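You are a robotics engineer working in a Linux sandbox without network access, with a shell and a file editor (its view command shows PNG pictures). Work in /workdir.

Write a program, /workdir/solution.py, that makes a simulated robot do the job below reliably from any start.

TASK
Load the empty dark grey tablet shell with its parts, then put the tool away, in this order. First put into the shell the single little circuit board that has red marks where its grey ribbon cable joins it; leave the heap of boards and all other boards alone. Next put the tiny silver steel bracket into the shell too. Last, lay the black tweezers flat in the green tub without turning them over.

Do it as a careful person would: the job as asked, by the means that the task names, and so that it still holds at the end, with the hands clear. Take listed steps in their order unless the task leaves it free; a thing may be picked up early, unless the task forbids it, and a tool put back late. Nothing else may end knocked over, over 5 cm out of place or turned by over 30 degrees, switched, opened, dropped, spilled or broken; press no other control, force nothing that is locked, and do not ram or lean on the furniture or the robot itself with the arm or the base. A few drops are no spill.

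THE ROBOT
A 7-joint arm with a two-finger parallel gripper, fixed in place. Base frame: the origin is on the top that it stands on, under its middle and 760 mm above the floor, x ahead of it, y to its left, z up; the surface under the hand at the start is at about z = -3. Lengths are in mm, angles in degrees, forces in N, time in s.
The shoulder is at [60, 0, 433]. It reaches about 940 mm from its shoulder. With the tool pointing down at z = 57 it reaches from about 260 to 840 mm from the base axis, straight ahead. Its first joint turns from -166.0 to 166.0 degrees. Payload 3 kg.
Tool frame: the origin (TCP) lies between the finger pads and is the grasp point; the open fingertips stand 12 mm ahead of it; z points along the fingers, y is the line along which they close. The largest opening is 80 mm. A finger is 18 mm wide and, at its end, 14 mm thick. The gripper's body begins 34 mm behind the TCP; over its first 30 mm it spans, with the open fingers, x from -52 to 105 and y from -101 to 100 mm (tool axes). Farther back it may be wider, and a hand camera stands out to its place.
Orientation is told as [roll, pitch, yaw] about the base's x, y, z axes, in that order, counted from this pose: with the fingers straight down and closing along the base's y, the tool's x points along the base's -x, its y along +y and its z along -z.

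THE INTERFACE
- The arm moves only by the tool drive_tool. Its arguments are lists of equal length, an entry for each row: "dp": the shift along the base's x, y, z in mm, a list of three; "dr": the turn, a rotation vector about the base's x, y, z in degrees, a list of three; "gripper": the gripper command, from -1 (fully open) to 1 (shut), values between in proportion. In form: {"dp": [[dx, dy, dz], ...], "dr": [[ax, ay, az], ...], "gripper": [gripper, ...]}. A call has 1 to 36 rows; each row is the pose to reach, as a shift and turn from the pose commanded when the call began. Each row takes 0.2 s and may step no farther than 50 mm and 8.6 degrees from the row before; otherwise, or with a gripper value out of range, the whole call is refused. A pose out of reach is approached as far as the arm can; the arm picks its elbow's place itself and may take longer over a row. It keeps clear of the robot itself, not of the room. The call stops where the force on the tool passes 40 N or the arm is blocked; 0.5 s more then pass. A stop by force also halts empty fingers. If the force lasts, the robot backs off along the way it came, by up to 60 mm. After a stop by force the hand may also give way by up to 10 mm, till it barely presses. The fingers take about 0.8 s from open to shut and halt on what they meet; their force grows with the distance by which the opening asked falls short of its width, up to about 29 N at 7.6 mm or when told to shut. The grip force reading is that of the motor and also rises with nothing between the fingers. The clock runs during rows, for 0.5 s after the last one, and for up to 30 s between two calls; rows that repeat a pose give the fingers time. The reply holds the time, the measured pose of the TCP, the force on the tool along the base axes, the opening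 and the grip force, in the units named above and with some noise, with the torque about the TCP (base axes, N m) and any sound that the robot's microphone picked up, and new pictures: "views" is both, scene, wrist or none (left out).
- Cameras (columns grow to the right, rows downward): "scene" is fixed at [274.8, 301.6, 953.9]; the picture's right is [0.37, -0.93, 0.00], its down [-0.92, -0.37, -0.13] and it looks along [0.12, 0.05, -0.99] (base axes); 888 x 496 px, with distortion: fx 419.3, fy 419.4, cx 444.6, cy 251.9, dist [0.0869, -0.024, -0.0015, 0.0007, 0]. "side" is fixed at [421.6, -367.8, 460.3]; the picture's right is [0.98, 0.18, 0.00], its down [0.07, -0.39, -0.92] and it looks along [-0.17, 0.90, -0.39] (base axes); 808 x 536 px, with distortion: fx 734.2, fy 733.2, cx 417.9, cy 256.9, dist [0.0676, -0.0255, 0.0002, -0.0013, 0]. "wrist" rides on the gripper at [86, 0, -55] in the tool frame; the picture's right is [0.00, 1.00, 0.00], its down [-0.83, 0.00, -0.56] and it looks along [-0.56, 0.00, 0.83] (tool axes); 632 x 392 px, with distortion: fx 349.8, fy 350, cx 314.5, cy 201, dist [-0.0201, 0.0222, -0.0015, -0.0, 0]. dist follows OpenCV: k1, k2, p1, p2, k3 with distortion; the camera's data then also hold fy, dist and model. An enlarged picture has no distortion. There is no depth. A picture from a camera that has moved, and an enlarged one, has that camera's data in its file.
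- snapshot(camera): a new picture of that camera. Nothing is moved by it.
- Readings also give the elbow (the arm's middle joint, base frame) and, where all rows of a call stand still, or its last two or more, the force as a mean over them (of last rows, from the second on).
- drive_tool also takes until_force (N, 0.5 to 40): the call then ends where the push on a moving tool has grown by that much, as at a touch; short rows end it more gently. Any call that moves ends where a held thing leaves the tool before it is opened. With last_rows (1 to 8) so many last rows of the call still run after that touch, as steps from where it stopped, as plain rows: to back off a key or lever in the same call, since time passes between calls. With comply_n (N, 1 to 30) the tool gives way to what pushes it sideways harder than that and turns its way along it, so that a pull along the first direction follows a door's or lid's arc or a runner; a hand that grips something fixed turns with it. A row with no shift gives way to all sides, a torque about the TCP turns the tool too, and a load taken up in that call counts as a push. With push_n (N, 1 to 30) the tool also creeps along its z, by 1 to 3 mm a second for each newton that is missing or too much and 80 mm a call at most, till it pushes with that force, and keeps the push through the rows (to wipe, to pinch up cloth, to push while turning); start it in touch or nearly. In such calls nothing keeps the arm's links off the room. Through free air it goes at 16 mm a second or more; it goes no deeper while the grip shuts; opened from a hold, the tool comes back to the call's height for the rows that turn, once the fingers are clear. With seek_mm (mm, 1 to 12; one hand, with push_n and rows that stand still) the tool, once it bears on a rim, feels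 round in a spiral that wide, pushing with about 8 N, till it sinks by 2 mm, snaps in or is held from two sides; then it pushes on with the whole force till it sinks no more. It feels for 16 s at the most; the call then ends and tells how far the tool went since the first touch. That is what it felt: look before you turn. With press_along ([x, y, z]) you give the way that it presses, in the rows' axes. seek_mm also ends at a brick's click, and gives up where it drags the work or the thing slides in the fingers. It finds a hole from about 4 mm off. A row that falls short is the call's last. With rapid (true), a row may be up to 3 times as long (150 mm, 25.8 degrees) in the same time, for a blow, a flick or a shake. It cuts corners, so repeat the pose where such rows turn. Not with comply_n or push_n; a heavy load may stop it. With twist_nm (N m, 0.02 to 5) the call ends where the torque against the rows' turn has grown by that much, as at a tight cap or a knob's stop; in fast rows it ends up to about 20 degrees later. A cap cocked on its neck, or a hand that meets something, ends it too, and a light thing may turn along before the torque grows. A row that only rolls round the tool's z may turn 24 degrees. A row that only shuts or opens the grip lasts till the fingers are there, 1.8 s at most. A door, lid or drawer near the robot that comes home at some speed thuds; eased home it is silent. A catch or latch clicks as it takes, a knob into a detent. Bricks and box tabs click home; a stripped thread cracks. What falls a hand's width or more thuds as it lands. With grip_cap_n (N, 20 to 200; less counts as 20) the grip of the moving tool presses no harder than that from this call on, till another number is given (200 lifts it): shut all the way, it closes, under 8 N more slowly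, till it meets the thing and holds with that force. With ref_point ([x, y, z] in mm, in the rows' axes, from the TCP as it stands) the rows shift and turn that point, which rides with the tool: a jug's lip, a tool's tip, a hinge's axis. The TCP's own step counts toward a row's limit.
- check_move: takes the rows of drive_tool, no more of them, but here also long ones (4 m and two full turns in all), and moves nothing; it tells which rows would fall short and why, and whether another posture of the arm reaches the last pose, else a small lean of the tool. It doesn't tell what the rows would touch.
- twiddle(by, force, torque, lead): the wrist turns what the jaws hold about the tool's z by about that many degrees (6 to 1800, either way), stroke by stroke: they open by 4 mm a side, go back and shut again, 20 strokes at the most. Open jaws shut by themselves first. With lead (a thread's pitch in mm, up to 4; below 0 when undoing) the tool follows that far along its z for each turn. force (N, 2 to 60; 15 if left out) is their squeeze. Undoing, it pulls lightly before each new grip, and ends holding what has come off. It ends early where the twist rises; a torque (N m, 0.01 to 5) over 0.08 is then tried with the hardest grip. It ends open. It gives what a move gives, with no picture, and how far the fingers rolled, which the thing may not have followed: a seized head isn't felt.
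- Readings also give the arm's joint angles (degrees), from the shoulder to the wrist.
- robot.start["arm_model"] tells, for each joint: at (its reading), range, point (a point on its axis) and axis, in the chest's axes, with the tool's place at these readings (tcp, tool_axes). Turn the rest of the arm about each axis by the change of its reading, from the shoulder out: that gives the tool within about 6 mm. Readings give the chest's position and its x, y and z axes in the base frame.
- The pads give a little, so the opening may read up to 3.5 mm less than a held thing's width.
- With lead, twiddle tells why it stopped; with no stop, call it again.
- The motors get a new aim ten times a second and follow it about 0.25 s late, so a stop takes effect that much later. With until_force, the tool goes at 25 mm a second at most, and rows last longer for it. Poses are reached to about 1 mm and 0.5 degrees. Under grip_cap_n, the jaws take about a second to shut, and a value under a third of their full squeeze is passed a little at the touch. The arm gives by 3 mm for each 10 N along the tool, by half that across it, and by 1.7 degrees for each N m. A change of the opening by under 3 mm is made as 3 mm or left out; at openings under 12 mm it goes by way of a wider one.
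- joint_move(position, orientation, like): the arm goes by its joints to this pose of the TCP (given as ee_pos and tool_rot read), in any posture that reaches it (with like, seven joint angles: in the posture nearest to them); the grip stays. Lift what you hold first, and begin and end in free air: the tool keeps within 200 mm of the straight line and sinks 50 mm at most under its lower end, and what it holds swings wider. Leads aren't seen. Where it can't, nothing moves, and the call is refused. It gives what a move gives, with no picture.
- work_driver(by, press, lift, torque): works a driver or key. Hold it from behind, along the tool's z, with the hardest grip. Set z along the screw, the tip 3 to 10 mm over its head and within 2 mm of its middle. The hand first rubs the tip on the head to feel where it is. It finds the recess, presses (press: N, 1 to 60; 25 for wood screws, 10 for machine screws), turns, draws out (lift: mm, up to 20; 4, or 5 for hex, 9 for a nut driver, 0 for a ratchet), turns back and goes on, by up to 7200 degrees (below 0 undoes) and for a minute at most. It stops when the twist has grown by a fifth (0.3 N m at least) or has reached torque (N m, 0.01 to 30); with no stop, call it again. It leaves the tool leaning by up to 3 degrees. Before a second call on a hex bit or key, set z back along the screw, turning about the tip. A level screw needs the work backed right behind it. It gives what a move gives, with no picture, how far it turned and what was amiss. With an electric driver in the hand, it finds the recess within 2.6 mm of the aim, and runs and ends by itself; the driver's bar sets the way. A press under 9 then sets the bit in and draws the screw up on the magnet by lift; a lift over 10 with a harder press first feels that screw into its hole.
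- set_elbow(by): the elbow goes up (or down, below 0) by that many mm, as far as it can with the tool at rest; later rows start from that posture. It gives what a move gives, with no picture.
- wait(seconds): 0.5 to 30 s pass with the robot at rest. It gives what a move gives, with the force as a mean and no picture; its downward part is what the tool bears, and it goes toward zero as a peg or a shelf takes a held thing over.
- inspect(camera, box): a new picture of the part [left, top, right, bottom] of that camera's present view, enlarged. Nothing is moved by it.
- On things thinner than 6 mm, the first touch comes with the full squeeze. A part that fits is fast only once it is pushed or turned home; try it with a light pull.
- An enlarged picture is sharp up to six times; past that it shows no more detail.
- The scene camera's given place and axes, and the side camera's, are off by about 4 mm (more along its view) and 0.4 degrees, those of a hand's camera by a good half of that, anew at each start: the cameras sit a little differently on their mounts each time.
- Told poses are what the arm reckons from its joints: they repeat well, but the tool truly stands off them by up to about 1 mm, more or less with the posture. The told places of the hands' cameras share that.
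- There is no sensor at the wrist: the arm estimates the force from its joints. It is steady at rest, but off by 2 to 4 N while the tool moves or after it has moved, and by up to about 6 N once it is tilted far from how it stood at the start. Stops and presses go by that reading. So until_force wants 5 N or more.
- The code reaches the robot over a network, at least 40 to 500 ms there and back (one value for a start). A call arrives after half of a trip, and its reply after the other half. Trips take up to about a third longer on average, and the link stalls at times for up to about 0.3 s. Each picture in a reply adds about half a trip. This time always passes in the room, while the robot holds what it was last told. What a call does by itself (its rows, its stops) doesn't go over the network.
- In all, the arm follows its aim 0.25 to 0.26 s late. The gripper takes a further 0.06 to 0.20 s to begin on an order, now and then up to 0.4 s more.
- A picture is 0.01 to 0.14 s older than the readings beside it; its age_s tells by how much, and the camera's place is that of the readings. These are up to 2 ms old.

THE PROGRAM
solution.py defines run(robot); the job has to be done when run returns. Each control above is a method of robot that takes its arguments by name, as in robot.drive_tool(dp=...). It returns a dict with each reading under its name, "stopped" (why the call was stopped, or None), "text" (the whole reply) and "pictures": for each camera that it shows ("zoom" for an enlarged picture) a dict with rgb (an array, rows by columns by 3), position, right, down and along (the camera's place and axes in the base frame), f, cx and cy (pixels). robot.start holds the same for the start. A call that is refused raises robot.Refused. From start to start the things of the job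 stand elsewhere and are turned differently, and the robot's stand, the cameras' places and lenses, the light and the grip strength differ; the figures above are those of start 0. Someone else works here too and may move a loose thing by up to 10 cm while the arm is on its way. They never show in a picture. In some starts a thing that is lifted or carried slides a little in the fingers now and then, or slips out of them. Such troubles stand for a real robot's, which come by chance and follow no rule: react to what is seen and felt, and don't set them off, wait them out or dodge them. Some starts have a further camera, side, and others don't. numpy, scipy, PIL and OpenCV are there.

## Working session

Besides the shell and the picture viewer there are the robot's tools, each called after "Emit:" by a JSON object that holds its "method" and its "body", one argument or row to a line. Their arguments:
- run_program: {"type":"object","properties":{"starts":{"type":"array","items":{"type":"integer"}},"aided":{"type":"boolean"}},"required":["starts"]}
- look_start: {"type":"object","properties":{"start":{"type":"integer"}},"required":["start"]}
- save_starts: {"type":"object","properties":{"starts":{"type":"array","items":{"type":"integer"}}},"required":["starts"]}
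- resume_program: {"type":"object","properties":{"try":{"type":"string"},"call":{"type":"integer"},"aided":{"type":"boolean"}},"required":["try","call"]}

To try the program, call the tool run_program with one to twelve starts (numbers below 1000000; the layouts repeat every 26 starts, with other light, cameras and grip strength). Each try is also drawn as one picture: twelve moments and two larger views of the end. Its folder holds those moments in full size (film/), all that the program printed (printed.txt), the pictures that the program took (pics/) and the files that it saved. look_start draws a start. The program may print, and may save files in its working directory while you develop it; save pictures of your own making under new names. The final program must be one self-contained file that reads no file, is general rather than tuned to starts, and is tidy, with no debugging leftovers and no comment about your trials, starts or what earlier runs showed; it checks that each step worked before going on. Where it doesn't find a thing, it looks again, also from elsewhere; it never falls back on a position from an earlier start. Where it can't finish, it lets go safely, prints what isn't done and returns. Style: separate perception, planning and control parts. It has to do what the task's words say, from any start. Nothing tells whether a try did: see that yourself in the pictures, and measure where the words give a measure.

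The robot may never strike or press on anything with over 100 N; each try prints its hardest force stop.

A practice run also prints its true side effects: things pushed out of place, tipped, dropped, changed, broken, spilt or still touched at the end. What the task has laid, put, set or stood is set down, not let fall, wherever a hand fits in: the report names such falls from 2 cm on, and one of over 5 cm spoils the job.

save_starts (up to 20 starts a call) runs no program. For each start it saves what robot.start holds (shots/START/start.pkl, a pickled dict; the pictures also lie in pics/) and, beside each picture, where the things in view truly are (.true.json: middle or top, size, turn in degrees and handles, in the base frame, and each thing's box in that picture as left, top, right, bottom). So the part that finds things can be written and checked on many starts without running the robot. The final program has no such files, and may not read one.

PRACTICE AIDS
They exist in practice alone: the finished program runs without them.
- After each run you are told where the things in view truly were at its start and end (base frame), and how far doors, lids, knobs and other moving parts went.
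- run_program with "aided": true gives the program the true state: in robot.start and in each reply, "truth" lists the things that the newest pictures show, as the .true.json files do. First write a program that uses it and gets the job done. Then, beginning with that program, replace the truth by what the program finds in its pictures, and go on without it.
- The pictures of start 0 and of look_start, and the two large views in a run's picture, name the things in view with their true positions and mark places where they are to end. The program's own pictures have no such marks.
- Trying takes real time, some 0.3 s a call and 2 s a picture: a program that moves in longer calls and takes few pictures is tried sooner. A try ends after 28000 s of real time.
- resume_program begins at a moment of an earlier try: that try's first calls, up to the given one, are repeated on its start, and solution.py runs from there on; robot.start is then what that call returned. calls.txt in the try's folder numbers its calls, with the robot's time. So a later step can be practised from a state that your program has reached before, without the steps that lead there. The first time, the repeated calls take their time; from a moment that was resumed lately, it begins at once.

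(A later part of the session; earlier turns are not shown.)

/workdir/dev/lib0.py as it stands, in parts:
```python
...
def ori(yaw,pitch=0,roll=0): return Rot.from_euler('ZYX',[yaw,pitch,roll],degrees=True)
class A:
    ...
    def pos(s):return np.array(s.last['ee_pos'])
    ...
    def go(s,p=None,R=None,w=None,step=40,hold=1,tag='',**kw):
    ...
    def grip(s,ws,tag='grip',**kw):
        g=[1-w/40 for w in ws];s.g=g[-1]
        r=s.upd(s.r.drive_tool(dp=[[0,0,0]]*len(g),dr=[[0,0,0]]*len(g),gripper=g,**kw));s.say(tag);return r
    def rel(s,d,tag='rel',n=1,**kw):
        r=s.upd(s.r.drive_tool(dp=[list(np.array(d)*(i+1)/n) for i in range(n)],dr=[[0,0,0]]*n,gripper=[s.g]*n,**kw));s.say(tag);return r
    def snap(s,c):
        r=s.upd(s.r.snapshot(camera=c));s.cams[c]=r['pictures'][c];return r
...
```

Emit:
{"method": "run_program", "body": {
  "starts": [1,11,20],
  "aided": true
}}

```text
start 1: the program crashed; ended at 199 s after 109 calls; force stops 0; side effects: none; picture: runs/005_start1/film.png
truly, at the start (base frame, mm): returned board middle [-20.0, -780.0, 34.0], turned 90.0 degrees; tablet shell middle [274.0, -829.0, 6.0], turned -88.0 degrees; steel bracket middle [29.0, -784.0, 34.0], turned 61.0 degrees; tweezers middle [137.0, -482.0, 4.0], turned 157.0 degrees; green pass tub inside top [200.0, -620.0, 2.0], turned -90.0 degrees; screw shaker middle [-10.0, -415.0, 15.0], turned -70.0 degrees; ribbon cable middle [-20.0, -669.0, 21.0], turned to 8.2 degrees (shut 0.0, open 120.0)
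truly, at the end (base frame, mm): returned board middle [230.0, -812.0, 5.0], turned -26.0 degrees; tablet shell middle [267.0, -831.0, 5.0], turned -87.0 degrees; steel bracket middle [280.0, -787.0, 5.0], turned 108.0 degrees; tweezers middle [201.0, -620.0, 6.0], turned 180.0 degrees; green pass tub inside top [200.0, -620.0, 2.0], turned -90.0 degrees; green pass tub middle [200.0, -620.0, 18.0], turned -90.0 degrees; tweezer leg middle [202.0, -617.0, 6.0], turned to -0.0 degrees (shut 0.0, open 3.0); sponge middle [1.0, -779.0, 16.0]; ribbon cable middle [271.0, -832.0, 4.0], turned to 0.6 degrees (shut 0.0, open 120.0); foam sheet middle [271.0, -833.0, 0.0], its own corners [[118.0, -736.0, 1.0], [139.0, -923.0, 1.0], [424.0, -929.0, -2.0], [403.0, -742.0, -2.0]], 100% lying open; emergency stop middle [231.0, -335.0, 86.0], slid to 0.0 (shut 0.0, open 6.0); tiny screw middle [-35.0, -444.0, 17.0], turned -49.0 degrees; tiny screw middle [-36.0, -439.0, 17.0], turned 51.0 degrees; tiny screw middle [-32.0, -433.0, 17.0], turned 168.0 degrees; screw shaker middle [-10.0, -415.0, 15.0], turned -70.0 degrees; tiny screw middle [-38.0, -434.0, 17.0], turned -112.0 degrees
truly, parts that move: ribbon cable turns from 0 (shut) to 120 (open) degrees: 8.2 at the start, 0.6 to 8.2 on the way, 0.6 at the end; ribbon cable turns from 0 (shut) to 120 (open) degrees: 4.4 at the start, 4.2 to 4.5 on the way, 4.5 at the end; ribbon cable turns from 0 (shut) to 120 (open) degrees: 8.2 at the start, 8.2 to 8.6 on the way, 8.6 at the end; emergency stop slides from 0 (shut) to 6 (open) mm: 0 at the start, 0 to 0 on the way, 0 at the end; belt stop button slides from 0 (shut) to 4 (open) mm: -0 at the start, -0 to -0 on the way, -0 at the end; tweezer leg turns from 0 (shut) to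 3 (open) degrees: -0 at the start, -0 to 2.8 on the way, -0 at the end; belt speed dial turns from 0 (shut) to 90 (open) degrees: 0 at the start, 0 to 0 on the way, 0 at the end; ribbon cable turns from 0 (shut) to 120 (open) degrees: -8.6 at the start, -8.6 to -8.6 on the way, -8.6 at the end
se 0.9 s
87 done bracket 168.9 [132.2, -480.2, 111.0] [0.1, 0.1, -22.9] Fz 1.5 w 79.9 0.2 q4,7 137.1 -62.0  
89 close tweezers 170.4 [133.1, -479.8, 46.8] [-0.2, 0.0, -23.3] Fz 0.2 w 20.3 0.0 q4,7 132.8 -62.1  
91 descend 173.0 [132.5, -480.2, 16.0] [-0.1, 0.0, -22.8] Fz 0.4 w 20.3 0.0 q4,7 130.0 -62.5  
92 descend 175.5 [132.6, -480.1, 12.9] [-0.1, 0.0, -22.8] Fz 0.5 w 20.4 0.1 q4,7 129.7 -62.5 stopped in row 9: the force on the tool changed by as much as was asked; the commanded pos 
93 descend 176.3 [132.6, -480.4, 14.1] [-0.1, 0.0, -22.8] Fz 0.1 w 20.3 0.0 q4,7 129.8 -62.5  
94 descend 179.0 [132.5, -480.3, 13.9] [0.3, 0.3, -22.8] Fz -0.1 w 1.1 36.5 q4,7 129.5 -62.5  
95 lift 180.6 [132.3, -480.8, 28.4] [0.3, 0.3, -22.8] Fz -0.7 w 4.1 0.3 q4,7 130.8 -62.4  
96 lift 182.4 [132.6, -479.9, 95.4] [0.3, 0.3, -22.8] Fz -0.6 w 1.1 36.6 q4,7 136.1 -61.8  
tweezers [ 137. -481.] yaw -21 z 81.0 tilt 1
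98 carry 185.2 [203.7, -620.5, 94.9] [0.1, -0.2, -0.1] Fz 0.0 w 1.1 36.6 q4,7 103.7 -75.4  
REL Pose(at=array([ 195., -620.,   14.]), yaw=np.float64(0.0), pitch=0, roll=0) tweezers [ 200. -620.] yaw 0 z 2.0 tilt 0.0 2.3
tweezers [ 209. -620.] yaw 1 z 81.0 tilt 1
100 lower 186.6 [194.8, -620.3, 59.1] [0.0, -0.3, -0.2] Fz 0.2 w 1.1 37.6 q4,7 102.0 -76.1  
tweezers [ 200. -620.] yaw 1 z 45.0 tilt 1
102 over tweezers 189.6 [195.0, -619.8, 18.5] [-0.1, 0.0, 0.2] Fz -0.6 w 1.1 37.0 q4,7 98.4 -76.0  
103 over tweezers 192.3 [195.2, -619.4, 16.3] [-0.1, 0.1, 0.2] Fz 0.9 w 1.1 36.6 q4,7 98.3 -75.9 stopped in row 11: the force on the tool changed by as much as was asked; the commanded po 
104 over tweezers 193.1 [195.2, -619.1, 16.9] [0.0, 0.1, 0.2] Fz -0.5 w 1.1 37.3 q4,7 98.4 -75.9  
105 over tweezers 195.2 [195.3, -619.3, 17.2] [-0.1, 0.0, 0.2] Fz -0.4 w 14.3 0.1 q4,7 98.4 -76.0  
106 over tweezers 197.0 [195.1, -619.2, 31.4] [-0.1, 0.0, 0.2] Fz 0.3 w 14.3 0.1 q4,7 99.8 -76.0  
107 over tweezers 198.3 [172.8, -619.7, 150.4] [-0.1, 0.0, 0.2] Fz 0.6 w 14.3 0.1 q4,7 108.2 -78.4  
RESULT tweezers [ 201. -620.] yaw 0 z 2.0 tilt 1 err 1.0
Traceback (most recent call last):
  File "solution.py", line 559, in run
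    pickle.dump(R.log,open('log.pkl','wb'))
    ~~~~~~~~~~~^^^^^^^^^^^^^^^^^^^^^^^^^^^^
AttributeError: Can't get local object 'Spy.__getattr__.<locals>.f'

start 11: the program crashed; ended at 218 s after 109 calls; force stops 0; side effects: bracket is still touched; picture: runs/005_start11/film.png
truly, at the start (base frame, mm): returned board middle [-20.0, -730.0, 34.0], turned 90.0 degrees; tablet shell middle [215.0, -764.0, 5.0], turned 92.0 degrees; steel bracket middle [17.0, -731.0, 34.0], turned 49.0 degrees; tweezers middle [174.0, -370.0, 4.0], turned 85.0 degrees; green pass tub inside top [200.0, -570.0, 2.0], turned -90.0 degrees; emergency stop middle [231.0, -285.0, 86.0], slid to 0.0 (shut 0.0, open 6.0); screw shaker middle [-10.0, -365.0, 15.0], turned -70.0 degrees; tweezer leg middle [177.0, -372.0, 4.0], turned to -0.0 degrees (shut 0.0, open 3.0); belt stop button middle [225.0, -203.0, 62.0], slid to -0.0 (shut 0.0, open 4.0); belt start button middle [225.0, -153.0, 62.0], slid to -0.0 (shut 0.0, open 4.0); belt speed dial middle [289.0, -215.0, 65.0], turned to 0.0 degrees (shut 0.0, open 90.0); green pass tub middle [200.0, -570.0, 18.0], turned -90.0 degrees; ribbon cable middle [-20.0, -619.0, 21.0], turned to 8.2 degrees (shut 0.0, open 120.0); belt mains switch middle [289.0, -153.0, 65.0], turned to 90.0 degrees (shut 0.0, open 90.0); ribbon cable middle [-20.0, -684.0, 31.0], turned to 4.4 degrees (shut 0.0, open 120.0)
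truly, at the end (base frame, mm): returned board middle [175.0, -755.0, 5.0], turned -13.0 degrees; tablet shell middle [215.0, -764.0, 5.0], turned 92.0 degrees; steel bracket middle [173.0, -562.0, 146.0], turned 0.0 degrees; tweezers middle [209.0, -569.0, 6.0], turned 2.0 degrees; green pass tub inside top [200.0, -570.0, 2.0], turned -90.0 degrees; green pass tub middle [200.0, -570.0, 18.0], turned -90.0 degrees; tweezer leg middle [207.0, -572.0, 6.0], turned to -0.0 degrees (shut 0.0, open 3.0); ribbon cable middle [219.0, -766.0, 4.0], turned to 0.6 degrees (shut 0.0, open 120.0); sponge middle [0.0, -730.0, 16.0]; foam sheet middle [271.0, -783.0, 0.0], its own corners [[118.0, -686.0, 1.0], [139.0, -873.0, 1.0], [424.0, -879.0, -2.0], [403.0, -692.0, -2.0]], 100% lying open; ribbon cable middle [284.0, -781.0, 4.0], turned to -0.6 degrees (shut 0.0, open 120.0); emergency stop middle [231.0, -285.0, 86.0], slid to 0.0 (shut 0.0, open 6.0); tiny screw middle [-35.0, -394.0, 17.0], turned -49.0 degrees; tiny screw middle [-36.0, -389.0, 17.0], turned 51.0 degrees; tiny screw middle [-32.0, -383.0, 17.0], turned 168.0 degrees; screw shaker middle [-10.0, -365.0, 15.0], turned -70.0 degrees
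truly, parts that move: emergency stop slides from 0 (shut) to 6 (open) mm: 0 at the start, 0 to 0 on the way, 0 at the end; tweezer leg turns from 0 (shut) to 3 (open) degrees: -0 at the start, -0 to 2.8 on the way, -0 at the end; belt stop button slides from 0 (shut) to 4 (open) mm: -0 at the start, -0 to -0 on the way, -0 at the end; belt start button slides from 0 (shut) to 4 (open) mm: -0 at the start, -0 to -0 on the way, -0 at the end; belt speed dial turns from 0 (shut) to 90 (open) degrees: 0 at the start, 0 to 0 on the way, 0 at the end; ribbon cable turns from 0 (shut) to 120 (open) degrees: 8.2 at the start, 8.2 to 8.6 on the way, 8.6 at the end; belt mains switch turns from 0 (shut) to 90 (open) degrees: 90 at the start, 90 to 90 on the way, 90 at the end; ribbon cable turns from 0 (shut) to 120 (open) degrees: 4.4 at the start, 4.4 to 5.8 on the way, 5.8 at the end
.2, 85.3] Fz -2.5 w 79.9 0.1 q4,7 146.6 -105.0  
89 close tweezers 186.9 [174.6, -366.0, 47.4] [0.2, -4.0, 84.9] Fz -1.8 w 19.5 0.1 q4,7 140.2 -101.3  
91 descend 189.6 [174.3, -365.2, 16.4] [-0.2, -4.3, 84.8] Fz -1.2 w 19.5 0.1 q4,7 136.5 -98.2  
92 descend 192.3 [174.7, -365.4, 12.8] [-0.1, -4.2, 84.9] Fz -1.9 w 19.5 0.1 q4,7 136.0 -97.8 stopped in row 11: the force on the tool changed by as much as was asked; the commanded po 
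93 descend 193.1 [174.6, -365.5, 13.8] [-0.1, -4.3, 84.8] Fz -2.4 w 19.5 0.1 q4,7 136.1 -97.9  
94 descend 196.8 [174.9, -365.4, 13.6] [-0.1, -3.7, 84.8] Fz -2.2 w 1.7 22.8 q4,7 136.1 -96.6  
95 lift 198.5 [174.2, -365.3, 28.2] [-0.1, -3.7, 84.8] Fz -3.8 w 1.7 22.9 q4,7 138.0 -98.4  
96 lift 200.3 [174.5, -365.5, 95.3] [-0.1, -3.7, 84.8] Fz -2.9 w 1.7 22.8 q4,7 146.0 -108.6  
tweezers [ 174. -370.] yaw -94 z 82.0 tilt 2
98 carry 204.3 [203.7, -570.1, 95.0] [0.1, -0.1, 0.3] Fz -1.5 w 1.7 23.0 q4,7 112.3 -46.4  
REL Pose(at=array([ 214.30243526, -570.        ,   14.31955097]), yaw=np.float64(360.0), pitch=-4, roll=0) tweezers [ 210. -570.] yaw -180 z 2.0 tilt 0.0 3.4
tweezers [ 198. -570.] yaw -178 z 82.0 tilt 5
100 lower 205.8 [214.2, -569.9, 59.1] [-0.3, -4.0, -0.2] Fz -2.4 w 1.7 22.7 q4,7 110.0 -45.9  
tweezers [ 209. -570.] yaw -179 z 45.0 tilt 3
102 over tweezers 208.5 [214.1, -570.2, 19.2] [0.2, -4.1, 0.2] Fz -1.2 w 1.7 23.3 q4,7 106.0 -46.2  
103 over tweezers 211.3 [214.2, -570.0, 15.5] [0.2, -4.0, 0.2] Fz -0.7 w 1.7 22.6 q4,7 105.7 -46.1 stopped in row 11: the force on the tool changed by as much as was asked; the commanded po 
104 over tweezers 212.0 [214.2, -570.1, 16.7] [0.2, -4.1, 0.2] Fz -1.8 w 1.7 23.1 q4,7 105.8 -46.2  
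105 over tweezers 214.4 [214.2, -570.0, 16.5] [0.2, -4.1, -0.3] Fz -1.7 w 14.2 0.0 q4,7 105.8 -45.7  
106 over tweezers 216.2 [214.6, -569.4, 31.5] [0.2, -4.1, -0.3] Fz -2.7 w 14.2 0.1 q4,7 107.4 -46.0  
107 over tweezers 217.7 [172.5, -570.4, 150.0] [0.0, 0.0, 0.1] Fz -2.8 w 14.2 0.1 q4,7 116.8 -51.7  
RESULT tweezers [ 209. -569.] yaw -178 z 2.0 tilt 1 err 3.3
Traceback (most recent call last):
  File "solution.py", line 559, in run
    pickle.dump(R.log,open('log.pkl','wb'))
    ~~~~~~~~~~~^^^^^^^^^^^^^^^^^^^^^^^^^^^^
AttributeError: Can't get local object 'Spy.__getattr__.<locals>.f'

start 20: the program ran to its end; ended at 124 s after 63 calls; force stops 0; side effects: bracket is still touched; picture: runs/005_start20/film.png
truly, at the start (base frame, mm): returned board middle [700.0, 318.0, 34.0], turned -45.0 degrees; tablet shell middle [457.0, 145.0, 6.0], turned 137.0 degrees; steel bracket middle [661.0, 279.0, 34.0], turned 135.0 degrees; tweezers middle [877.0, 195.0, 4.0], turned -100.0 degrees; green pass tub inside top [658.0, 49.0, 2.0], turned 135.0 degrees; green pass tub middle [658.0, 49.0, 18.0], turned 135.0 degrees; emergency stop middle [837.0, -174.0, 86.0], slid to 0.0 (shut 0.0, open 6.0); foam sheet middle [457.0, 149.0, 0.0], its own corners [[633.0, 189.0, 1.0], [486.0, 307.0, 1.0], [281.0, 110.0, -2.0], [428.0, -8.0, -2.0]], 100% lying open; ribbon cable middle [671.0, -356.0, 3.0], turned to -0.6 degrees (shut 0.0, open 120.0); belt speed dial middle [846.0, -264.0, 65.0], turned to 0.0 degrees (shut 0.0, open 90.0); ribbon cable middle [639.0, -388.0, 3.0], turned to -0.6 degrees (shut 0.0, open 120.0); blue test tub middle [689.0, -407.0, 18.0], turned -135.0 degrees; belt stop button middle [899.0, -228.0, 62.0],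 slid to -0.0 (shut 0.0, open 4.0); ribbon cable middle [718.0, -403.0, 3.0], turned to 0.6 degrees (shut 0.0, open 120.0)
truly, at the end (base frame, mm): returned board middle [484.0, 175.0, 5.0], turned -118.0 degrees; tablet shell middle [457.0, 145.0, 5.0], turned 136.0 degrees; steel bracket middle [803.0, 103.0, 216.0], turned 68.0 degrees; tweezers middle [877.0, 195.0, 4.0], turned -100.0 degrees; green pass tub inside top [658.0, 49.0, 2.0], turned 135.0 degrees; tiny screw middle [948.0, 91.0, 17.0], turned 176.0 degrees; tiny screw middle [953.0, 89.0, 17.0], turned -84.0 degrees; tiny screw middle [954.0, 81.0, 17.0], turned 33.0 degrees; tiny screw middle [958.0, 86.0, 17.0], turned 113.0 degrees; tiny screw middle [959.0, 79.0, 17.0], turned 143.0 degrees; tiny screw middle [963.0, 91.0, 17.0], turned -99.0 degrees; tiny screw middle [963.0, 84.0, 17.0], turned -95.0 degrees; tiny screw middle [963.0, 71.0, 17.0], turned 119.0 degrees; tiny screw middle [964.0, 77.0, 17.0], turned 77.0 degrees; tiny screw middle [968.0, 88.0, 17.0], turned -160.0 degrees; tiny screw middle [968.0, 82.0, 17.0], turned 169.0 degrees
truly, parts that move: emergency stop slides from 0 (shut) to 6 (open) mm: 0 at the start, 0 to 0 on the way, 0 at the end; ribbon cable turns from 0 (shut) to 120 (open) degrees: -0.6 at the start, -0.6 to -0.6 on the way, -0.6 at the end; belt speed dial turns from 0 (shut) to 90 (open) degrees: 0 at the start, 0 to 0 on the way, 0 at the end; ribbon cable turns from 0 (shut) to 120 (open) degrees: -0.6 at the start, -0.6 to -0.6 on the way, -0.6 at the end; belt stop button slides from 0 (shut) to 4 (open) mm: -0 at the start, -0 to -0 on the way, -0 at the end; ribbon cable turns from 0 (shut) to 120 (open) degrees: 0.6 at the start, 0.6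 to 0.6 on the way, 0.6 at the end; ribbon cable turns from 0 (shut) to 120 (open) degrees: 4.4 at the start, 4.1 to 4.4 on the way, 4.1 at the end; ribbon cable turns from 0 (shut) to 120 (open) degrees: 8.2 at the start, 8.2 to 9.1 on the way, 9.1 at the end
 135 z 87.0 tilt 89
39 carry 78.9 [454.1, 147.3, 95.2] [0.1, -0.1, 137.1] Fz 1.5 w 0.6 4.7 q4,7 140.6 -64.0  
REL Pose(at=array([421.41942175, 150.83287677,  15.        ]), yaw=np.float64(497.0), pitch=0, roll=0) bracket [421.4 150.8] yaw 137 z 3.0 tilt 0.0 2.4
bracket [453. 147.] yaw 137 z 87.0 tilt 89
41 lower 81.1 [421.2, 151.5, 60.1] [0.1, -0.2, 137.1] Fz 2.5 w 0.6 4.3 q4,7 140.8 -52.9  
bracket [420. 150.] yaw 137 z 52.0 tilt 89
43 over bracket 84.7 [421.4, 150.3, 20.1] [-0.2, 0.2, 136.6] Fz 1.8 w 0.6 4.8 q4,7 136.0 -46.6  
44 over bracket 88.2 [421.9, 151.1, 15.4] [-0.2, 0.1, 137.0] Fz 3.6 w 0.6 5.2 q4,7 135.3 -46.6 stopped in row 13: the force on the tool changed by as much as was asked; the commanded po 
45 over bracket 89.2 [421.8, 151.0, 15.9] [-0.2, 0.1, 137.1] Fz 3.3 w 0.6 5.0 q4,7 135.4 -46.6  
46 over bracket 91.8 [421.9, 150.9, 15.8] [-0.2, 0.1, 137.0] Fz 2.1 w 18.2 0.1 q4,7 135.4 -46.6  
47 over bracket 93.8 [421.5, 150.8, 30.5] [-0.2, 0.1, 137.0] Fz 0.1 w 18.2 0.0 q4,7 137.3 -48.2  
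48 over bracket 95.6 [477.3, 126.6, 150.1] [0.1, -0.2, 137.0] Fz 1.9 w 18.2 0.2 q4,7 143.0 -77.7  
RESULT bracket [470. 119.] yaw 137 z 142.0 tilt 90 err 58.1
tweezers [877. 195.] yaw 80 z 0.0 tilt 1
PLAN Hold(spot=(-45, 0), yaw=-12, width=4, gap=6.9, bite=5.0, cost=9.5) Pose(at=array([866.00487632, 148.36064383,  17.21404128]), yaw=68.0, pitch=-20, roll=-12) 20.6 stage False 2.8 s
50 done bracket 102.7 [852.4, 185.7, 107.1] [-9.6, -6.5, 68.6] Fz 0.6 w 79.7 0.0 q4,7 51.2 -40.1  
52 close tweezers 105.5 [866.4, 147.9, 52.4] [-12.2, -20.5, 68.0] Fz -0.8 w 18.2 0.1 q4,7 51.7 -47.6  
54 descend 108.7 [865.4, 149.0, 21.2] [-11.9, -20.0, 67.9] Fz 1.7 w 18.2 0.0 q4,7 43.1 -50.6  
55 descend 111.2 [865.8, 148.4, 19.1] [-11.9, -20.0, 67.9] Fz 1.7 w 18.2 0.0 q4,7 42.1 -51.1 stopped in row 8: the force on the tool changed by as much as was asked; the commanded pos 
56 descend 112.3 [865.9, 148.5, 19.1] [-11.9, -20.0, 67.9] Fz 1.5 w 18.2 0.0 q4,7 42.1 -51.0  
57 descend 115.2 [865.7, 148.5, 20.7] [-12.0, -20.1, 67.9] Fz 2.6 w 0.0 39.8 q4,7 42.9 -50.8  
58 lift 117.2 [865.5, 148.2, 34.5] [-12.0, -20.0, 67.9] Fz 0.3 w 0.0 40.0 q4,7 47.4 -49.2  
59 lift 119.1 [865.5, 148.0, 95.0] [-12.0, -20.0, 67.9] Fz 0.0 w 0.0 40.2 q4,7 59.1 -45.4  
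tweezers [877. 195.] yaw 80 z 0.0 tilt 1
MISHAP empty
62 mishap tweezers 122.5 [841.1, 88.3, 220.0] [0.2, 0.1, 68.0] Fz 0.3 w 80.0 0.0 q4,7 52.8 -49.9  
tweezers [877. 195.] yaw 80 z 0.0 tilt 1
tweezers [877. 195.] yaw 80 z 0.0 tilt 1
NO GRASP
```

```bash
cd /workdir; for s in 1 11 20; do echo == $s; grep -E "PLAN|MOVED|MISHAP|RESULT|ribbon|sound" runs/005_start$s/printed.txt | cut -c1-420; done; sed -n '38,52p' runs/005_start1/printed.txt | cut -c1-120;  sed -n '38,46p' runs/005_start11/printed.txt | cut -c1-120; sed -n '9,30p' runs/005_start1/printed.txt | cut -c1-140
```

```text
== 1
PLAN Hold(spot=(8, 0), yaw=180, width=44, gap=4, bite=0.5, cost=1.4) Pose(at=array([ -20.        , -771.30243526,   44.31955097]), yaw=270.0, pitch=-4, roll=0) 2.8 stage True 5.3 s
[{'name': 'ribbon cable', 'centre': [-20.0, -736.0, 101.0], 'moves': 'turns', 'axis': [-1.0, 0.0, 0.0], 'pivot': [-20.0, -767.0, 114.0], 'now': 21.8, 'shut_open': [0.0, 120.0]}, {'name': 'ribbon cable', 'centre': [-20.0, -677.0, 72.0], 'moves': 'turns', 'axis': [-1.0, 0.0, 0.0], 'pivot': [-20.0, -706.0, 89.0], 'now': 7.5, 'shut_open': [0.0, 120.0]}]
RESULT board [ -12. -690.] yaw 90 z 0.0 tilt 0 err 1.3
PLAN Hold(spot=(0, 15.5), yaw=90, width=26, gap=5, bite=0.5, cost=4.2) Pose(at=array([ -27.5, -690. ,   12. ]), yaw=180.0, pitch=0, roll=0) 6.0 stage False 2.1 s
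[{'name': 'ribbon cable', 'centre': [-12.0, -647.0, 100.0], 'moves': 'turns', 'axis': [-1.0, 0.01, 0.0], 'pivot': [-12.0, -677.0, 112.0], 'now': 21.9, 'shut_open': [0.0, 120.0]}, {'name': 'ribbon cable', 'centre': [-12.0, -587.0, 71.0], 'moves': 'turns', 'axis': [-1.0, 0.01, 0.0], 'pivot': [-12.0, -616.0, 87.0], 'now': 7.5, 'shut_open': [0.0, 120.0]}]
MISHAP stopped in row 12: the held thing left the tool; the commanded pose is now the measured one
PLAN Hold(spot=(0, 15.5), yaw=90, width=26, gap=5, bite=0.5, cost=4.2) Pose(at=array([  26.48545089, -725.55660546,   12.        ]), yaw=241.0, pitch=0, roll=0) 6.0 stage False 3.3 s
[{'name': 'ribbon cable', 'centre': [-4.0, -691.0, 100.0], 'moves': 'turns', 'axis': [-0.49, -0.87, 0.0], 'pivot': [23.0, -706.0, 112.0], 'now': 21.8, 'shut_open': [0.0, 120.0]}, {'name': 'ribbon cable', 'centre': [-56.0, -662.0, 71.0], 'moves': 'turns', 'axis': [-0.49, -0.87, 0.0], 'pivot': [-31.0, -676.0, 88.0], 'now': 7.5, 'shut_open': [0.0, 120.0]}]
RESULT board [ 234. -809.] yaw -27 z 3.0 tilt 0 err 1.8
PLAN Hold(spot=(0, 0), yaw=0, width=8, gap=6, bite=0.5, cost=0.0) Pose(at=array([  29.67472458, -781.78276463,   44.57908233]), yaw=61.0, pitch=8, roll=0) 1.2 stage False 11.6 s
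RESULT bracket [ 280. -787.] yaw 108 z 3.0 tilt 0 err 2.5
PLAN Hold(spot=(-5, 0), yaw=0, width=4, gap=8.0, bite=5.0, cost=0.0) Pose(at=array([ 132.39747573, -480.04634436,   12.        ]), yaw=337.0, pitch=0, roll=0) 1.7 stage False 0.9 s
RESULT tweezers [ 201. -620.] yaw 0 z 2.0 tilt 1 err 1.0
== 11
PLAN Hold(spot=(0, 15.5), yaw=270, width=26, gap=5, bite=0.5, cost=4.2) Pose(at=array([ -35.5, -730. ,   44. ]), yaw=360.0, pitch=0, roll=0) 4.5 stage False 1.0 s
[{'name': 'ribbon cable', 'centre': [-20.0, -686.0, 103.0], 'moves': 'turns', 'axis': [-1.0, 0.0, -0.02], 'pivot': [-20.0, -717.0, 116.0], 'now': 22.1, 'shut_open': [0.0, 120.0]}, {'name': 'ribbon cable', 'centre': [-19.0, -627.0, 75.0], 'moves': 'turns', 'axis': [-1.0, 0.0, -0.02], 'pivot': [-19.0, -656.0, 91.0], 'now': 7.7, 'shut_open': [0.0, 120.0]}]
RESULT board [ 175. -755.] yaw -13 z 3.0 tilt 0 err 0.5
PLAN Hold(spot=(0, 0), yaw=0, width=8, gap=6, bite=0.5, cost=0.0) Pose(at=array([  17., -732.,   44.]), yaw=50.0, pitch=0, roll=0) 0.1 stage False 0.8 s
MISHAP empty
PLAN Hold(spot=(0, 0), yaw=0, width=8, gap=6, bite=0.5, cost=0.0) Pose(at=array([ -55., -755.,  224.]), yaw=50.0, pitch=0, roll=0) 0.1 stage False 1.1 s
MOVED at close bracket [ -81. -721.] yaw 50 z 289.0 tilt 91
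PLAN Hold(spot=(0, 0), yaw=0, width=8, gap=6, bite=0.5, cost=0.0) Pose(at=array([ -81., -721.,  301.]), yaw=50.0, pitch=0, roll=0) 0.1 stage False 0.9 s
MOVED at close bracket [-106. -688.] yaw 50 z 366.0 tilt 91
PLAN Hold(spot=(0, 0), yaw=180, width=8, gap=6, bite=0.5, cost=0.0) Pose(at=array([-106., -688.,  378.]), yaw=230.0, pitch=0, roll=0) 0.0 stage False 0.7 s
MOVED at close bracket [ -80. -721.] yaw -130 z 443.0 tilt 91
MISHAP empty
PLAN Hold(spot=(0, 0), yaw=180, width=8, gap=6, bite=0.5, cost=0.0) Pose(at=array([ -32., -664.,  224.]), yaw=50.0, pitch=0, roll=0) 0.1 stage False 0.7 s
MOVED at close bracket [ -58. -631.] yaw 50 z 289.0 tilt 92
PLAN Hold(spot=(0, 0), yaw=0, width=8, gap=6, bite=0.5, cost=0.0) Pose(at=array([ -58., -631.,  301.]), yaw=50.0, pitch=0, roll=0) 0.1 stage False 0.8 s
MOVED at close bracket [ -83. -597.] yaw 50 z 366.0 tilt 92
PLAN Hold(spot=(0, 0), yaw=180, width=8, gap=6, bite=0.5, cost=0.0) Pose(at=array([ -83., -597.,  378.]), yaw=230.0, pitch=0, roll=0) 0.0 stage False 0.8 s
MOVED at close bracket [ -57. -630.] yaw -130 z 443.0 tilt 91
MISHAP empty
PLAN Hold(spot=(0, 0), yaw=180, width=8, gap=6, bite=0.5, cost=0.0) Pose(at=array([ -10., -573.,  224.]), yaw=50.0, pitch=0, roll=0) 0.1 stage False 0.7 s
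MOVED at close bracket [ -35. -540.] yaw 50 z 289.0 tilt 91
PLAN Hold(spot=(0, 0), yaw=0, width=8, gap=6, bite=0.5, cost=0.0) Pose(at=array([ -35., -540.,  301.]), yaw=50.0, pitch=0, roll=0) 0.1 stage False 0.7 s
MOVED at close bracket [ -60. -506.] yaw 50 z 366.0 tilt 91
PLAN Hold(spot=(0, 0), yaw=180, width=8, gap=6, bite=0.5, cost=0.0) Pose(at=array([ -60., -506.,  378.]), yaw=230.0, pitch=0, roll=0) 0.0 stage False 0.7 s
MOVED at close bracket [ -34. -540.] yaw -130 z 442.0 tilt 91
MISHAP empty
PLAN Hold(spot=(-5, 0), yaw=180, width=4, gap=8.0, bite=5.0, cost=0.0) Pose(at=array([ 174.37498194, -365.7139368 ,   12.31955097]), yaw=445.0, pitch=-4, roll=0) 1.9 stage False 10.5 s
RESULT tweezers [ 209. -569.] yaw -178 z 2.0 tilt 1 err 3.3
== 20
PLAN Hold(spot=(2, 0), yaw=180, width=44, gap=6, bite=0.5, cost=0.0) Pose(at=array([701.41421356, 316.58578644,  44.        ]), yaw=135.0, pitch=0, roll=0) 0.5 stage False 0.3 s
[{'name': 'ribbon cable', 'centre': [731.0, 288.0, 102.0], 'moves': 'turns', 'axis': [0.71, 0.7, 0.02], 'pivot': [709.0, 309.0, 114.0], 'now': 22.0, 'shut_open': [0.0, 120.0]}, {'name': 'ribbon cable', 'centre': [773.0, 246.0, 73.0], 'moves': 'turns', 'axis': [0.71, 0.7, 0.02], 'pivot': [752.0, 266.0, 90.0], 'now': 7.7, 'shut_open': [0.0, 120.0]}]
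RESULT board [484. 175.] yaw -118 z 3.0 tilt 0 err 0.8
PLAN Hold(spot=(0, 0), yaw=0, width=8, gap=6, bite=0.5, cost=0.0) Pose(at=array([659., 278.,  44.]), yaw=135.0, pitch=0, roll=0) 0.1 stage False 0.8 s
RESULT bracket [470. 119.] yaw 137 z 142.0 tilt 90 err 58.1
PLAN Hold(spot=(-45, 0), yaw=-12, width=4, gap=6.9, bite=5.0, cost=9.5) Pose(at=array([866.00487632, 148.36064383,  17.21404128]), yaw=68.0, pitch=-20, roll=-12) 20.6 stage False 2.8 s
MISHAP empty
39 carry 68.6 [41.0, -731.2, 125.5] [-3.3, 3.8, -115.0] Fz -0.8 w 0.0 26.2 q4,7 70.4 18.6 stopped in row 12: the held th
MISHAP stopped in row 12: the held thing left the tool; the commanded pose is now the measured one
41 mishap board 70.6 [68.6, -672.1, 219.7] [0.1, 0.1, -114.8] Fz -2.0 w 79.9 0.1 q4,7 98.2 18.4  
board [  34. -712.] yaw 151 z 0.0 tilt 0
board [  34. -712.] yaw 151 z 0.0 tilt 0
PLAN Hold(spot=(0, 15.5), yaw=90, width=26, gap=5, bite=0.5, cost=4.2) Pose(at=array([  26.48545089, -725.55660546,   12
43 lost board 76.0 [29.5, -720.6, 85.9] [-0.1, 0.1, -118.9] Fz -0.2 w 79.9 0.1 q4,7 77.7 18.4  
45 close board 77.4 [26.8, -725.0, 46.4] [-0.1, 0.0, -119.4] Fz 0.9 w 35.9 0.0 q4,7 72.4 18.8  
47 descend 79.9 [26.9, -725.4, 15.9] [0.1, -0.2, -119.1] Fz 1.1 w 35.9 0.1 q4,7 68.7 18.6  
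48 descend 82.4 [26.3, -725.3, 13.3] [0.0, -0.1, -119.1] Fz 0.4 w 35.9 0.0 q4,7 68.3 18.7 stopped in row 9: the force on
49 descend 83.2 [26.5, -725.6, 14.5] [0.1, -0.2, -119.1] Fz 0.4 w 35.9 0.0 q4,7 68.5 18.6  
50 descend 85.8 [26.6, -725.5, 14.0] [0.0, -0.2, -119.1] Fz -0.7 w 23.8 35.8 q4,7 68.3 18.6  
51 lift 87.6 [26.2, -725.7, 29.7] [0.0, -0.2, -119.1] Fz -0.1 w 23.8 36.0 q4,7 70.4 18.5  
52 lift 89.6 [26.3, -725.7, 124.5] [0.0, -0.2, -119.1] Fz -0.2 w 23.8 35.1 q4,7 78.8 18.3  
board [  34. -712.] yaw 151 z 111.0 tilt 0
40 mishap bracket 63.9 [-24.4, -781.7, 220.0] [0.1, 0.0, 49.8] Fz -1.9 w 79.9 0.2 q4,7 54.5 -142.7  
bracket [ -55. -755.] yaw 50 z 212.0 tilt 91
bracket [ -55. -755.] yaw 50 z 212.0 tilt 91
PLAN Hold(spot=(0, 0), yaw=0, width=8, gap=6, bite=0.5, cost=0.0) Pose(at=array([ -55., -755.,  224.]), yaw=50.0, pitch=
42 lost bracket 66.6 [-49.8, -748.1, 296.6] [0.1, 0.0, 49.8] Fz -3.5 w 79.9 0.1 q4,7 68.8 -144.6  
MOVED at close bracket [ -81. -721.] yaw 50 z 289.0 tilt 91
PLAN Hold(spot=(0, 0), yaw=0, width=8, gap=6, bite=0.5, cost=0.0) Pose(at=array([ -81., -721.,  301.]), yaw=50.0, pitch=
44 close bracket 69.2 [-74.8, -714.2, 374.2] [0.0, 0.2, 50.3] Fz -2.4 w 79.9 0.0 q4,7 75.7 -148.0  
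MOVED at close bracket [-106. -688.] yaw 50 z 366.0 tilt 91
12 descend 23.0 [-20.2, -771.5, 44.1] [0.4, -3.8, -90.2] Fz 3.1 w 52.0 0.1 q4,7 53.4 -8.9  
13 descend 25.2 [-20.0, -770.8, 44.1] [0.3, -3.9, -90.1] Fz 2.6 w 42.8 36.3 q4,7 53.9 -8.9  
14 lift 27.0 [-20.3, -771.7, 58.4] [0.2, -3.9, -90.1] Fz 0.6 w 42.8 36.0 q4,7 56.1 -8.9  
15 lift 28.8 [-20.4, -771.2, 124.8] [0.2, -3.8, -90.1] Fz -0.6 w 42.8 36.5 q4,7 63.8 -9.3  
board [ -20. -780.] yaw 90 z 113.0 tilt 1
[{'name': 'ribbon cable', 'centre': [-20.0, -736.0, 101.0], 'moves': 'turns', 'axis': [-1.0, 0.0, 0.0], 'pivot': [-20.0, -767.0, 114.0], 'no
REL Pose(at=array([ -10.81740211, -681.77210579,   44.31955097]), yaw=270.0, pitch=-4, roll=0) board [ -10.8 -690.5] yaw 90 z 32.0 tilt 0 0.
board [ -20. -780.] yaw 90 z 113.0 tilt 1
18 lower 31.6 [-10.8, -657.6, 109.9] [0.2, -3.9, -90.1] Fz -1.0 w 42.8 36.2 q4,7 101.5 -10.9  
board [ -10. -665.] yaw 90 z 97.0 tilt 1
20 over board 35.5 [-9.9, -681.2, 49.1] [-0.2, -4.3, -90.1] Fz 0.2 w 42.8 36.7 q4,7 91.0 -10.4  
21 over board 39.5 [-11.3, -681.4, 39.7] [-0.3, -3.8, -90.1] Fz -0.4 w 42.8 36.9 q4,7 89.6 -10.3  
22 over board 40.3 [-11.3, -681.5, 39.9] [-0.3, -3.8, -90.1] Fz -0.7 w 42.8 36.5 q4,7 89.6 -10.3  
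23 over board 42.1 [-11.9, -681.6, 39.7] [0.1, -3.8, -90.1] Fz -0.7 w 53.8 0.1 q4,7 89.5 -10.8  
24 over board 44.0 [-11.8, -682.0, 54.8] [0.1, -3.8, -90.1] Fz -0.2 w 53.8 0.1 q4,7 90.8 -10.8  
25 over board 45.4 [-9.9, -662.9, 150.0] [-0.3, -0.1, -89.6] Fz -1.3 w 53.8 0.0 q4,7 98.7 -10.2  
RESULT board [ -12. -690.] yaw 90 z 0.0 tilt 0 err 1.3
board [ -12. -690.] yaw 90 z 0.0 tilt 0
PLAN Hold(spot=(0, 15.5), yaw=90, width=26, gap=5, bite=0.5, cost=4.2) Pose(at=array([ -27.5, -690. ,   12. ]), yaw=180.0, pitch=0, roll=0) 
27 done board 51.4 [-22.1, -691.2, 85.2] [0.0, 0.2, 179.6] Fz 0.5 w 79.8 0.0 q4,7 85.5 68.8  
29 close board 53.3 [-26.9, -688.8, 46.7] [0.4, -0.2, -179.8] Fz 0.3 w 36.3 0.1 q4,7 83.3 67.6  
31 descend 55.8 [-27.5, -690.4, 16.3] [-0.2, -0.3, -179.8] Fz 0.3 w 36.3 0.1 q4,7 78.9 68.1  
```

```bash
cd /workdir; cat dev/lib0.py - > solution.py <<'E'
def run(robot):
    a=A(robot);a.say0=a.say;a.say=lambda t:a.say0(t) if t.startswith('!') else None
    S=np.array(a.T['tablet shell']['centre']);n='steel bracket'
    def tr():
        a.snap('wrist');return a.t(n)
    t=a.T[n];B=np.array(t['centre']);yaw0=np.degrees(np.arctan2(B[1],B[0]-60))+45
    def yw(t):return (t['yaw']+90-yaw0+90)%180-90+yaw0
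    a.go([B[0],B[1],200],ori(yw(t)),w=36)
    for hard in(0,1):
        for off,dy,dz,pitch in((0,0,0,0),(2.5,5,0,0),(-2.5,-5,1,0),(4,0,-1,0),(0,0,0,12),(0,0,0,-12)):
            t=a.T[n];B=np.array(t['centre']);y=yw(t)+dy;u=np.array([np.cos(np.radians(y)),np.sin(np.radians(y)),0])
            P=B+(off+10*np.sin(np.radians(pitch)))*u;z=(15 if hard else 44)+(1.5 if pitch else 0)
            print('--',hard,off,dy,dz,pitch)
            a.go([P[0],P[1],z+15],ori(y,pitch),w=36);a.go([P[0],P[1],z+4],ori(y,pitch),step=5)
            if hard:
                a.go([P[0],P[1],z-5],ori(y,pitch),step=0.6,until_force=5.5);print('   touch',a.pos[2],a.last['wrist_force'][2]);a.rel([0,0,dz-0.3])
            else:a.go([P[0],P[1],z-1.5+dz],ori(y,pitch),step=1)
            a.grip([32.5,29,25.5,22,0,0,0]);print('   grip',a.pos[2],a.last['wrist_force'][2],a.last['width'],a.last['grasp_force']);z1=a.pos[2]
            a.rel([0,0,15],n=4);print('   ',a.last['width'],a.last['stopped'],end='');tr()
            if not hard and pitch<0:
                a.go([S[0],S[1],60],step=20);z1=18
            a.go([*a.pos[:2],z1+1],step=4);a.grip([29,32.5,36,36]);a.rel([0,0,15],n=4);tr()
    print(' '*3000)
E
```

```text
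(no output)
```

Emit:
{"method": "run_program", "body": {
  "starts": [20],
  "aided": true
}}

```text
start 20: the program ran to its end; ended at 210 s after 128 calls; force stops 0; side effects: none; picture: runs/006_start20/film.png
truly, at the start (base frame, mm): returned board middle [700.0, 318.0, 34.0], turned -45.0 degrees; tablet shell middle [457.0, 145.0, 6.0], turned 137.0 degrees; steel bracket middle [661.0, 279.0, 34.0], turned 135.0 degrees; tweezers middle [877.0, 195.0, 4.0], turned -100.0 degrees; green pass tub inside top [658.0, 49.0, 2.0], turned 135.0 degrees; green pass tub middle [658.0, 49.0, 18.0], turned 135.0 degrees; emergency stop middle [837.0, -174.0, 86.0], slid to 0.0 (shut 0.0, open 6.0); foam sheet middle [457.0, 149.0, 0.0], its own corners [[633.0, 189.0, 1.0], [486.0, 307.0, 1.0], [281.0, 110.0, -2.0], [428.0, -8.0, -2.0]], 100% lying open; ribbon cable middle [671.0, -356.0, 3.0], turned to -0.6 degrees (shut 0.0, open 120.0); belt speed dial middle [846.0, -264.0, 65.0], turned to 0.0 degrees (shut 0.0, open 90.0); ribbon cable middle [639.0, -388.0, 3.0], turned to -0.6 degrees (shut 0.0, open 120.0); blue test tub middle [689.0, -407.0, 18.0], turned -135.0 degrees; belt stop button middle [899.0, -228.0, 62.0], slid to -0.0 (shut 0.0, open 4.0); ribbon cable middle [718.0, -403.0, 3.0], turned to 0.6 degrees (shut 0.0, open 120.0)
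truly, at the end (base frame, mm): returned board middle [700.0, 318.0, 34.0], turned -45.0 degrees; tablet shell middle [462.0, 150.0, 5.0], turned 138.0 degrees; steel bracket middle [465.0, 147.0, 5.0], turned 144.0 degrees; tweezers middle [877.0, 195.0, 4.0], turned -100.0 degrees; foam sheet middle [457.0, 150.0, 0.0], its own corners [[634.0, 189.0, 1.0], [486.0, 307.0, 1.0], [281.0, 110.0, -2.0], [428.0, -8.0, -2.0]], 100% lying open; wrist strap middle [469.0, 339.0, 11.0], its own corners [[501.0, 341.0, 1.0], [501.0, 337.0, 1.0], [501.0, 337.0, 22.0], [501.0, 341.0, 22.0]], 17% lying open; strap snap middle [506.0, 339.0, 11.0], turned -1.0 degrees; charging board middle [352.0, 328.0, 1.0], turned 97.0 degrees; green pass tub middle [658.0, 49.0, 18.0], turned 135.0 degrees; charging board middle [333.0, 341.0, 13.0], turned 83.0 degrees; charging board middle [346.0, 351.0, 5.0], turned 87.0 degrees; charging board middle [374.0, 364.0, 2.0], turned 80.0 degrees; charging board middle [309.0, 328.0, 3.0], turned 81.0 degrees; charging board middle [341.0, 365.0, 11.0], turned 77.0 degrees; charging board middle [363.0, 375.0, 9.0], turned 84.0 degrees; charging board middle [326.0, 361.0, 15.0], turned 75.0 degrees
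truly, parts that move: emergency stop slides from 0 (shut) to 6 (open) mm: 0 at the start, 0 to 0 on the way, 0 at the end; ribbon cable turns from 0 (shut) to 120 (open) degrees: -0.6 at the start, -0.6 to -0.6 on the way, -0.6 at the end; belt speed dial turns from 0 (shut) to 90 (open) degrees: 0 at the start, 0 to 0 on the way, 0 at the end; ribbon cable turns from 0 (shut) to 120 (open) degrees: -0.6 at the start, -0.6 to -0.6 on the way, -0.6 at the end; belt stop button slides from 0 (shut) to 4 (open) mm: -0 at the start, -0 to -0 on the way, -0 at the end; ribbon cable turns from 0 (shut) to 120 (open) degrees: 0.6 at the start, 0.6 to 0.6 on the way, 0.6 at the end; ribbon cable turns from 0 (shut) to 120 (open) degrees: 4.4 at the start, 4.1 to 4.5 on the way, 4.4 at the end; ribbon cable turns from 0 (shut) to 120 (open) degrees: 8.2 at the start, 8.2 to 10.7 on the way, 10.7 at the end
```

```bash
cd /workdir; D=$(ls -d runs/* | tail -1); sed 's/TRUTH steel bracket//' $D/printed.txt | tr -s ' ' | tr '\n' '|' | sed 's/|--/\n/g' | cut -c1-260
```

```text
-- 0 0 0 0 0| grip 42.7 5.0 25.1 40.6| 25.0 None [660.0, 280.0, 46.0] 135.0 1 [45.0, 48.0]| [660.0, 280.0, 34.0] 135.0 0 [32.0, 35.0]
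 0 2.5 5 0 0| grip 43.2 4.2 25.1 39.7| 25.1 None [659.0, 280.0, 47.0] 141.0 0 [45.0, 49.0]| [659.0, 279.0, 34.0] 141.0 0 [32.0, 35.0]
 0 -2.5 -5 1 0| grip 43.4 3.3 25.0 40.9| 25.0 None [659.0, 278.0, 47.0] 137.0 1 [46.0, 49.0]| [659.0, 278.0, 34.0] 137.0 0 [32.0, 35.0]
 0 4 0 -1 0| grip 42.1 6.3 25.1 39.4| 25.0 None [658.0, 278.0, 46.0] 137.0 1 [44.0, 47.0]| [658.0, 277.0, 34.0] 137.0 0 [32.0, 35.0]
 0 0 0 0 12| grip 44.7 3.5 25.0 39.2| 25.0 None [658.0, 277.0, 47.0] 136.0 1 [45.0, 49.0]| [658.0, 277.0, 34.0] 136.0 0 [32.0, 35.0]
 0 0 0 0 -12| grip 44.6 1.7 25.0 40.8| 25.0 None [658.0, 277.0, 48.0] 136.0 2 [47.0, 50.0]| [458.0, 146.0, 5.0] 137.0 0 [3.0, 6.0]
 1 0 0 0 0| touch 15.3 0.6| grip 15.2 3.1 25.0 39.7| 25.0 None [458.0, 146.0, 19.0] 137.0 0 [18.0, 21.0]| [458.0, 146.0, 5.0] 137.0 0 [3.0, 6.0]
 1 2.5 5 0 0| touch 15.3 1.0| grip 15.4 0.6 25.0 39.9| 25.0 None [457.0, 145.0, 19.0] 142.0 0 [18.0, 21.0]| [457.0, 146.0, 5.0] 142.0 0 [3.0, 6.0]
 1 -2.5 -5 1 0| touch 15.5 3.3| grip 15.9 0.9 24.3 39.6| 24.3 None [457.0, 146.0, 19.0] 142.0 0 [18.0, 21.0]| [457.0, 146.0, 5.0] 142.0 0 [3.0, 6.0]
 1 4 0 -1 0| touch 15.3 2.6| grip 15.3 4.7 25.0 40.6| 25.0 None [457.0, 146.0, 18.0] 142.0 0 [16.0, 19.0]| [457.0, 146.0, 5.0] 142.0 0 [3.0, 6.0]
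 1 0 0 0 12| touch 16.9 2.0| grip 17.1 2.0 24.6 40.8| 24.6 None [456.0, 146.0, 18.0] 142.0 0 [17.0, 20.0]| [457.0, 146.0, 5.0] 142.0 0 [3.0, 6.0]
 1 0 0 0 -12| touch 17.3 3.3| grip 16.9 2.7 0.0 32.2| 0.0 None [465.0, 147.0, 5.0] 144.0 0 [3.0, 6.0]| [465.0, 147.0, 5.0] 144.0 0 [3.0, 6.0]| |
```

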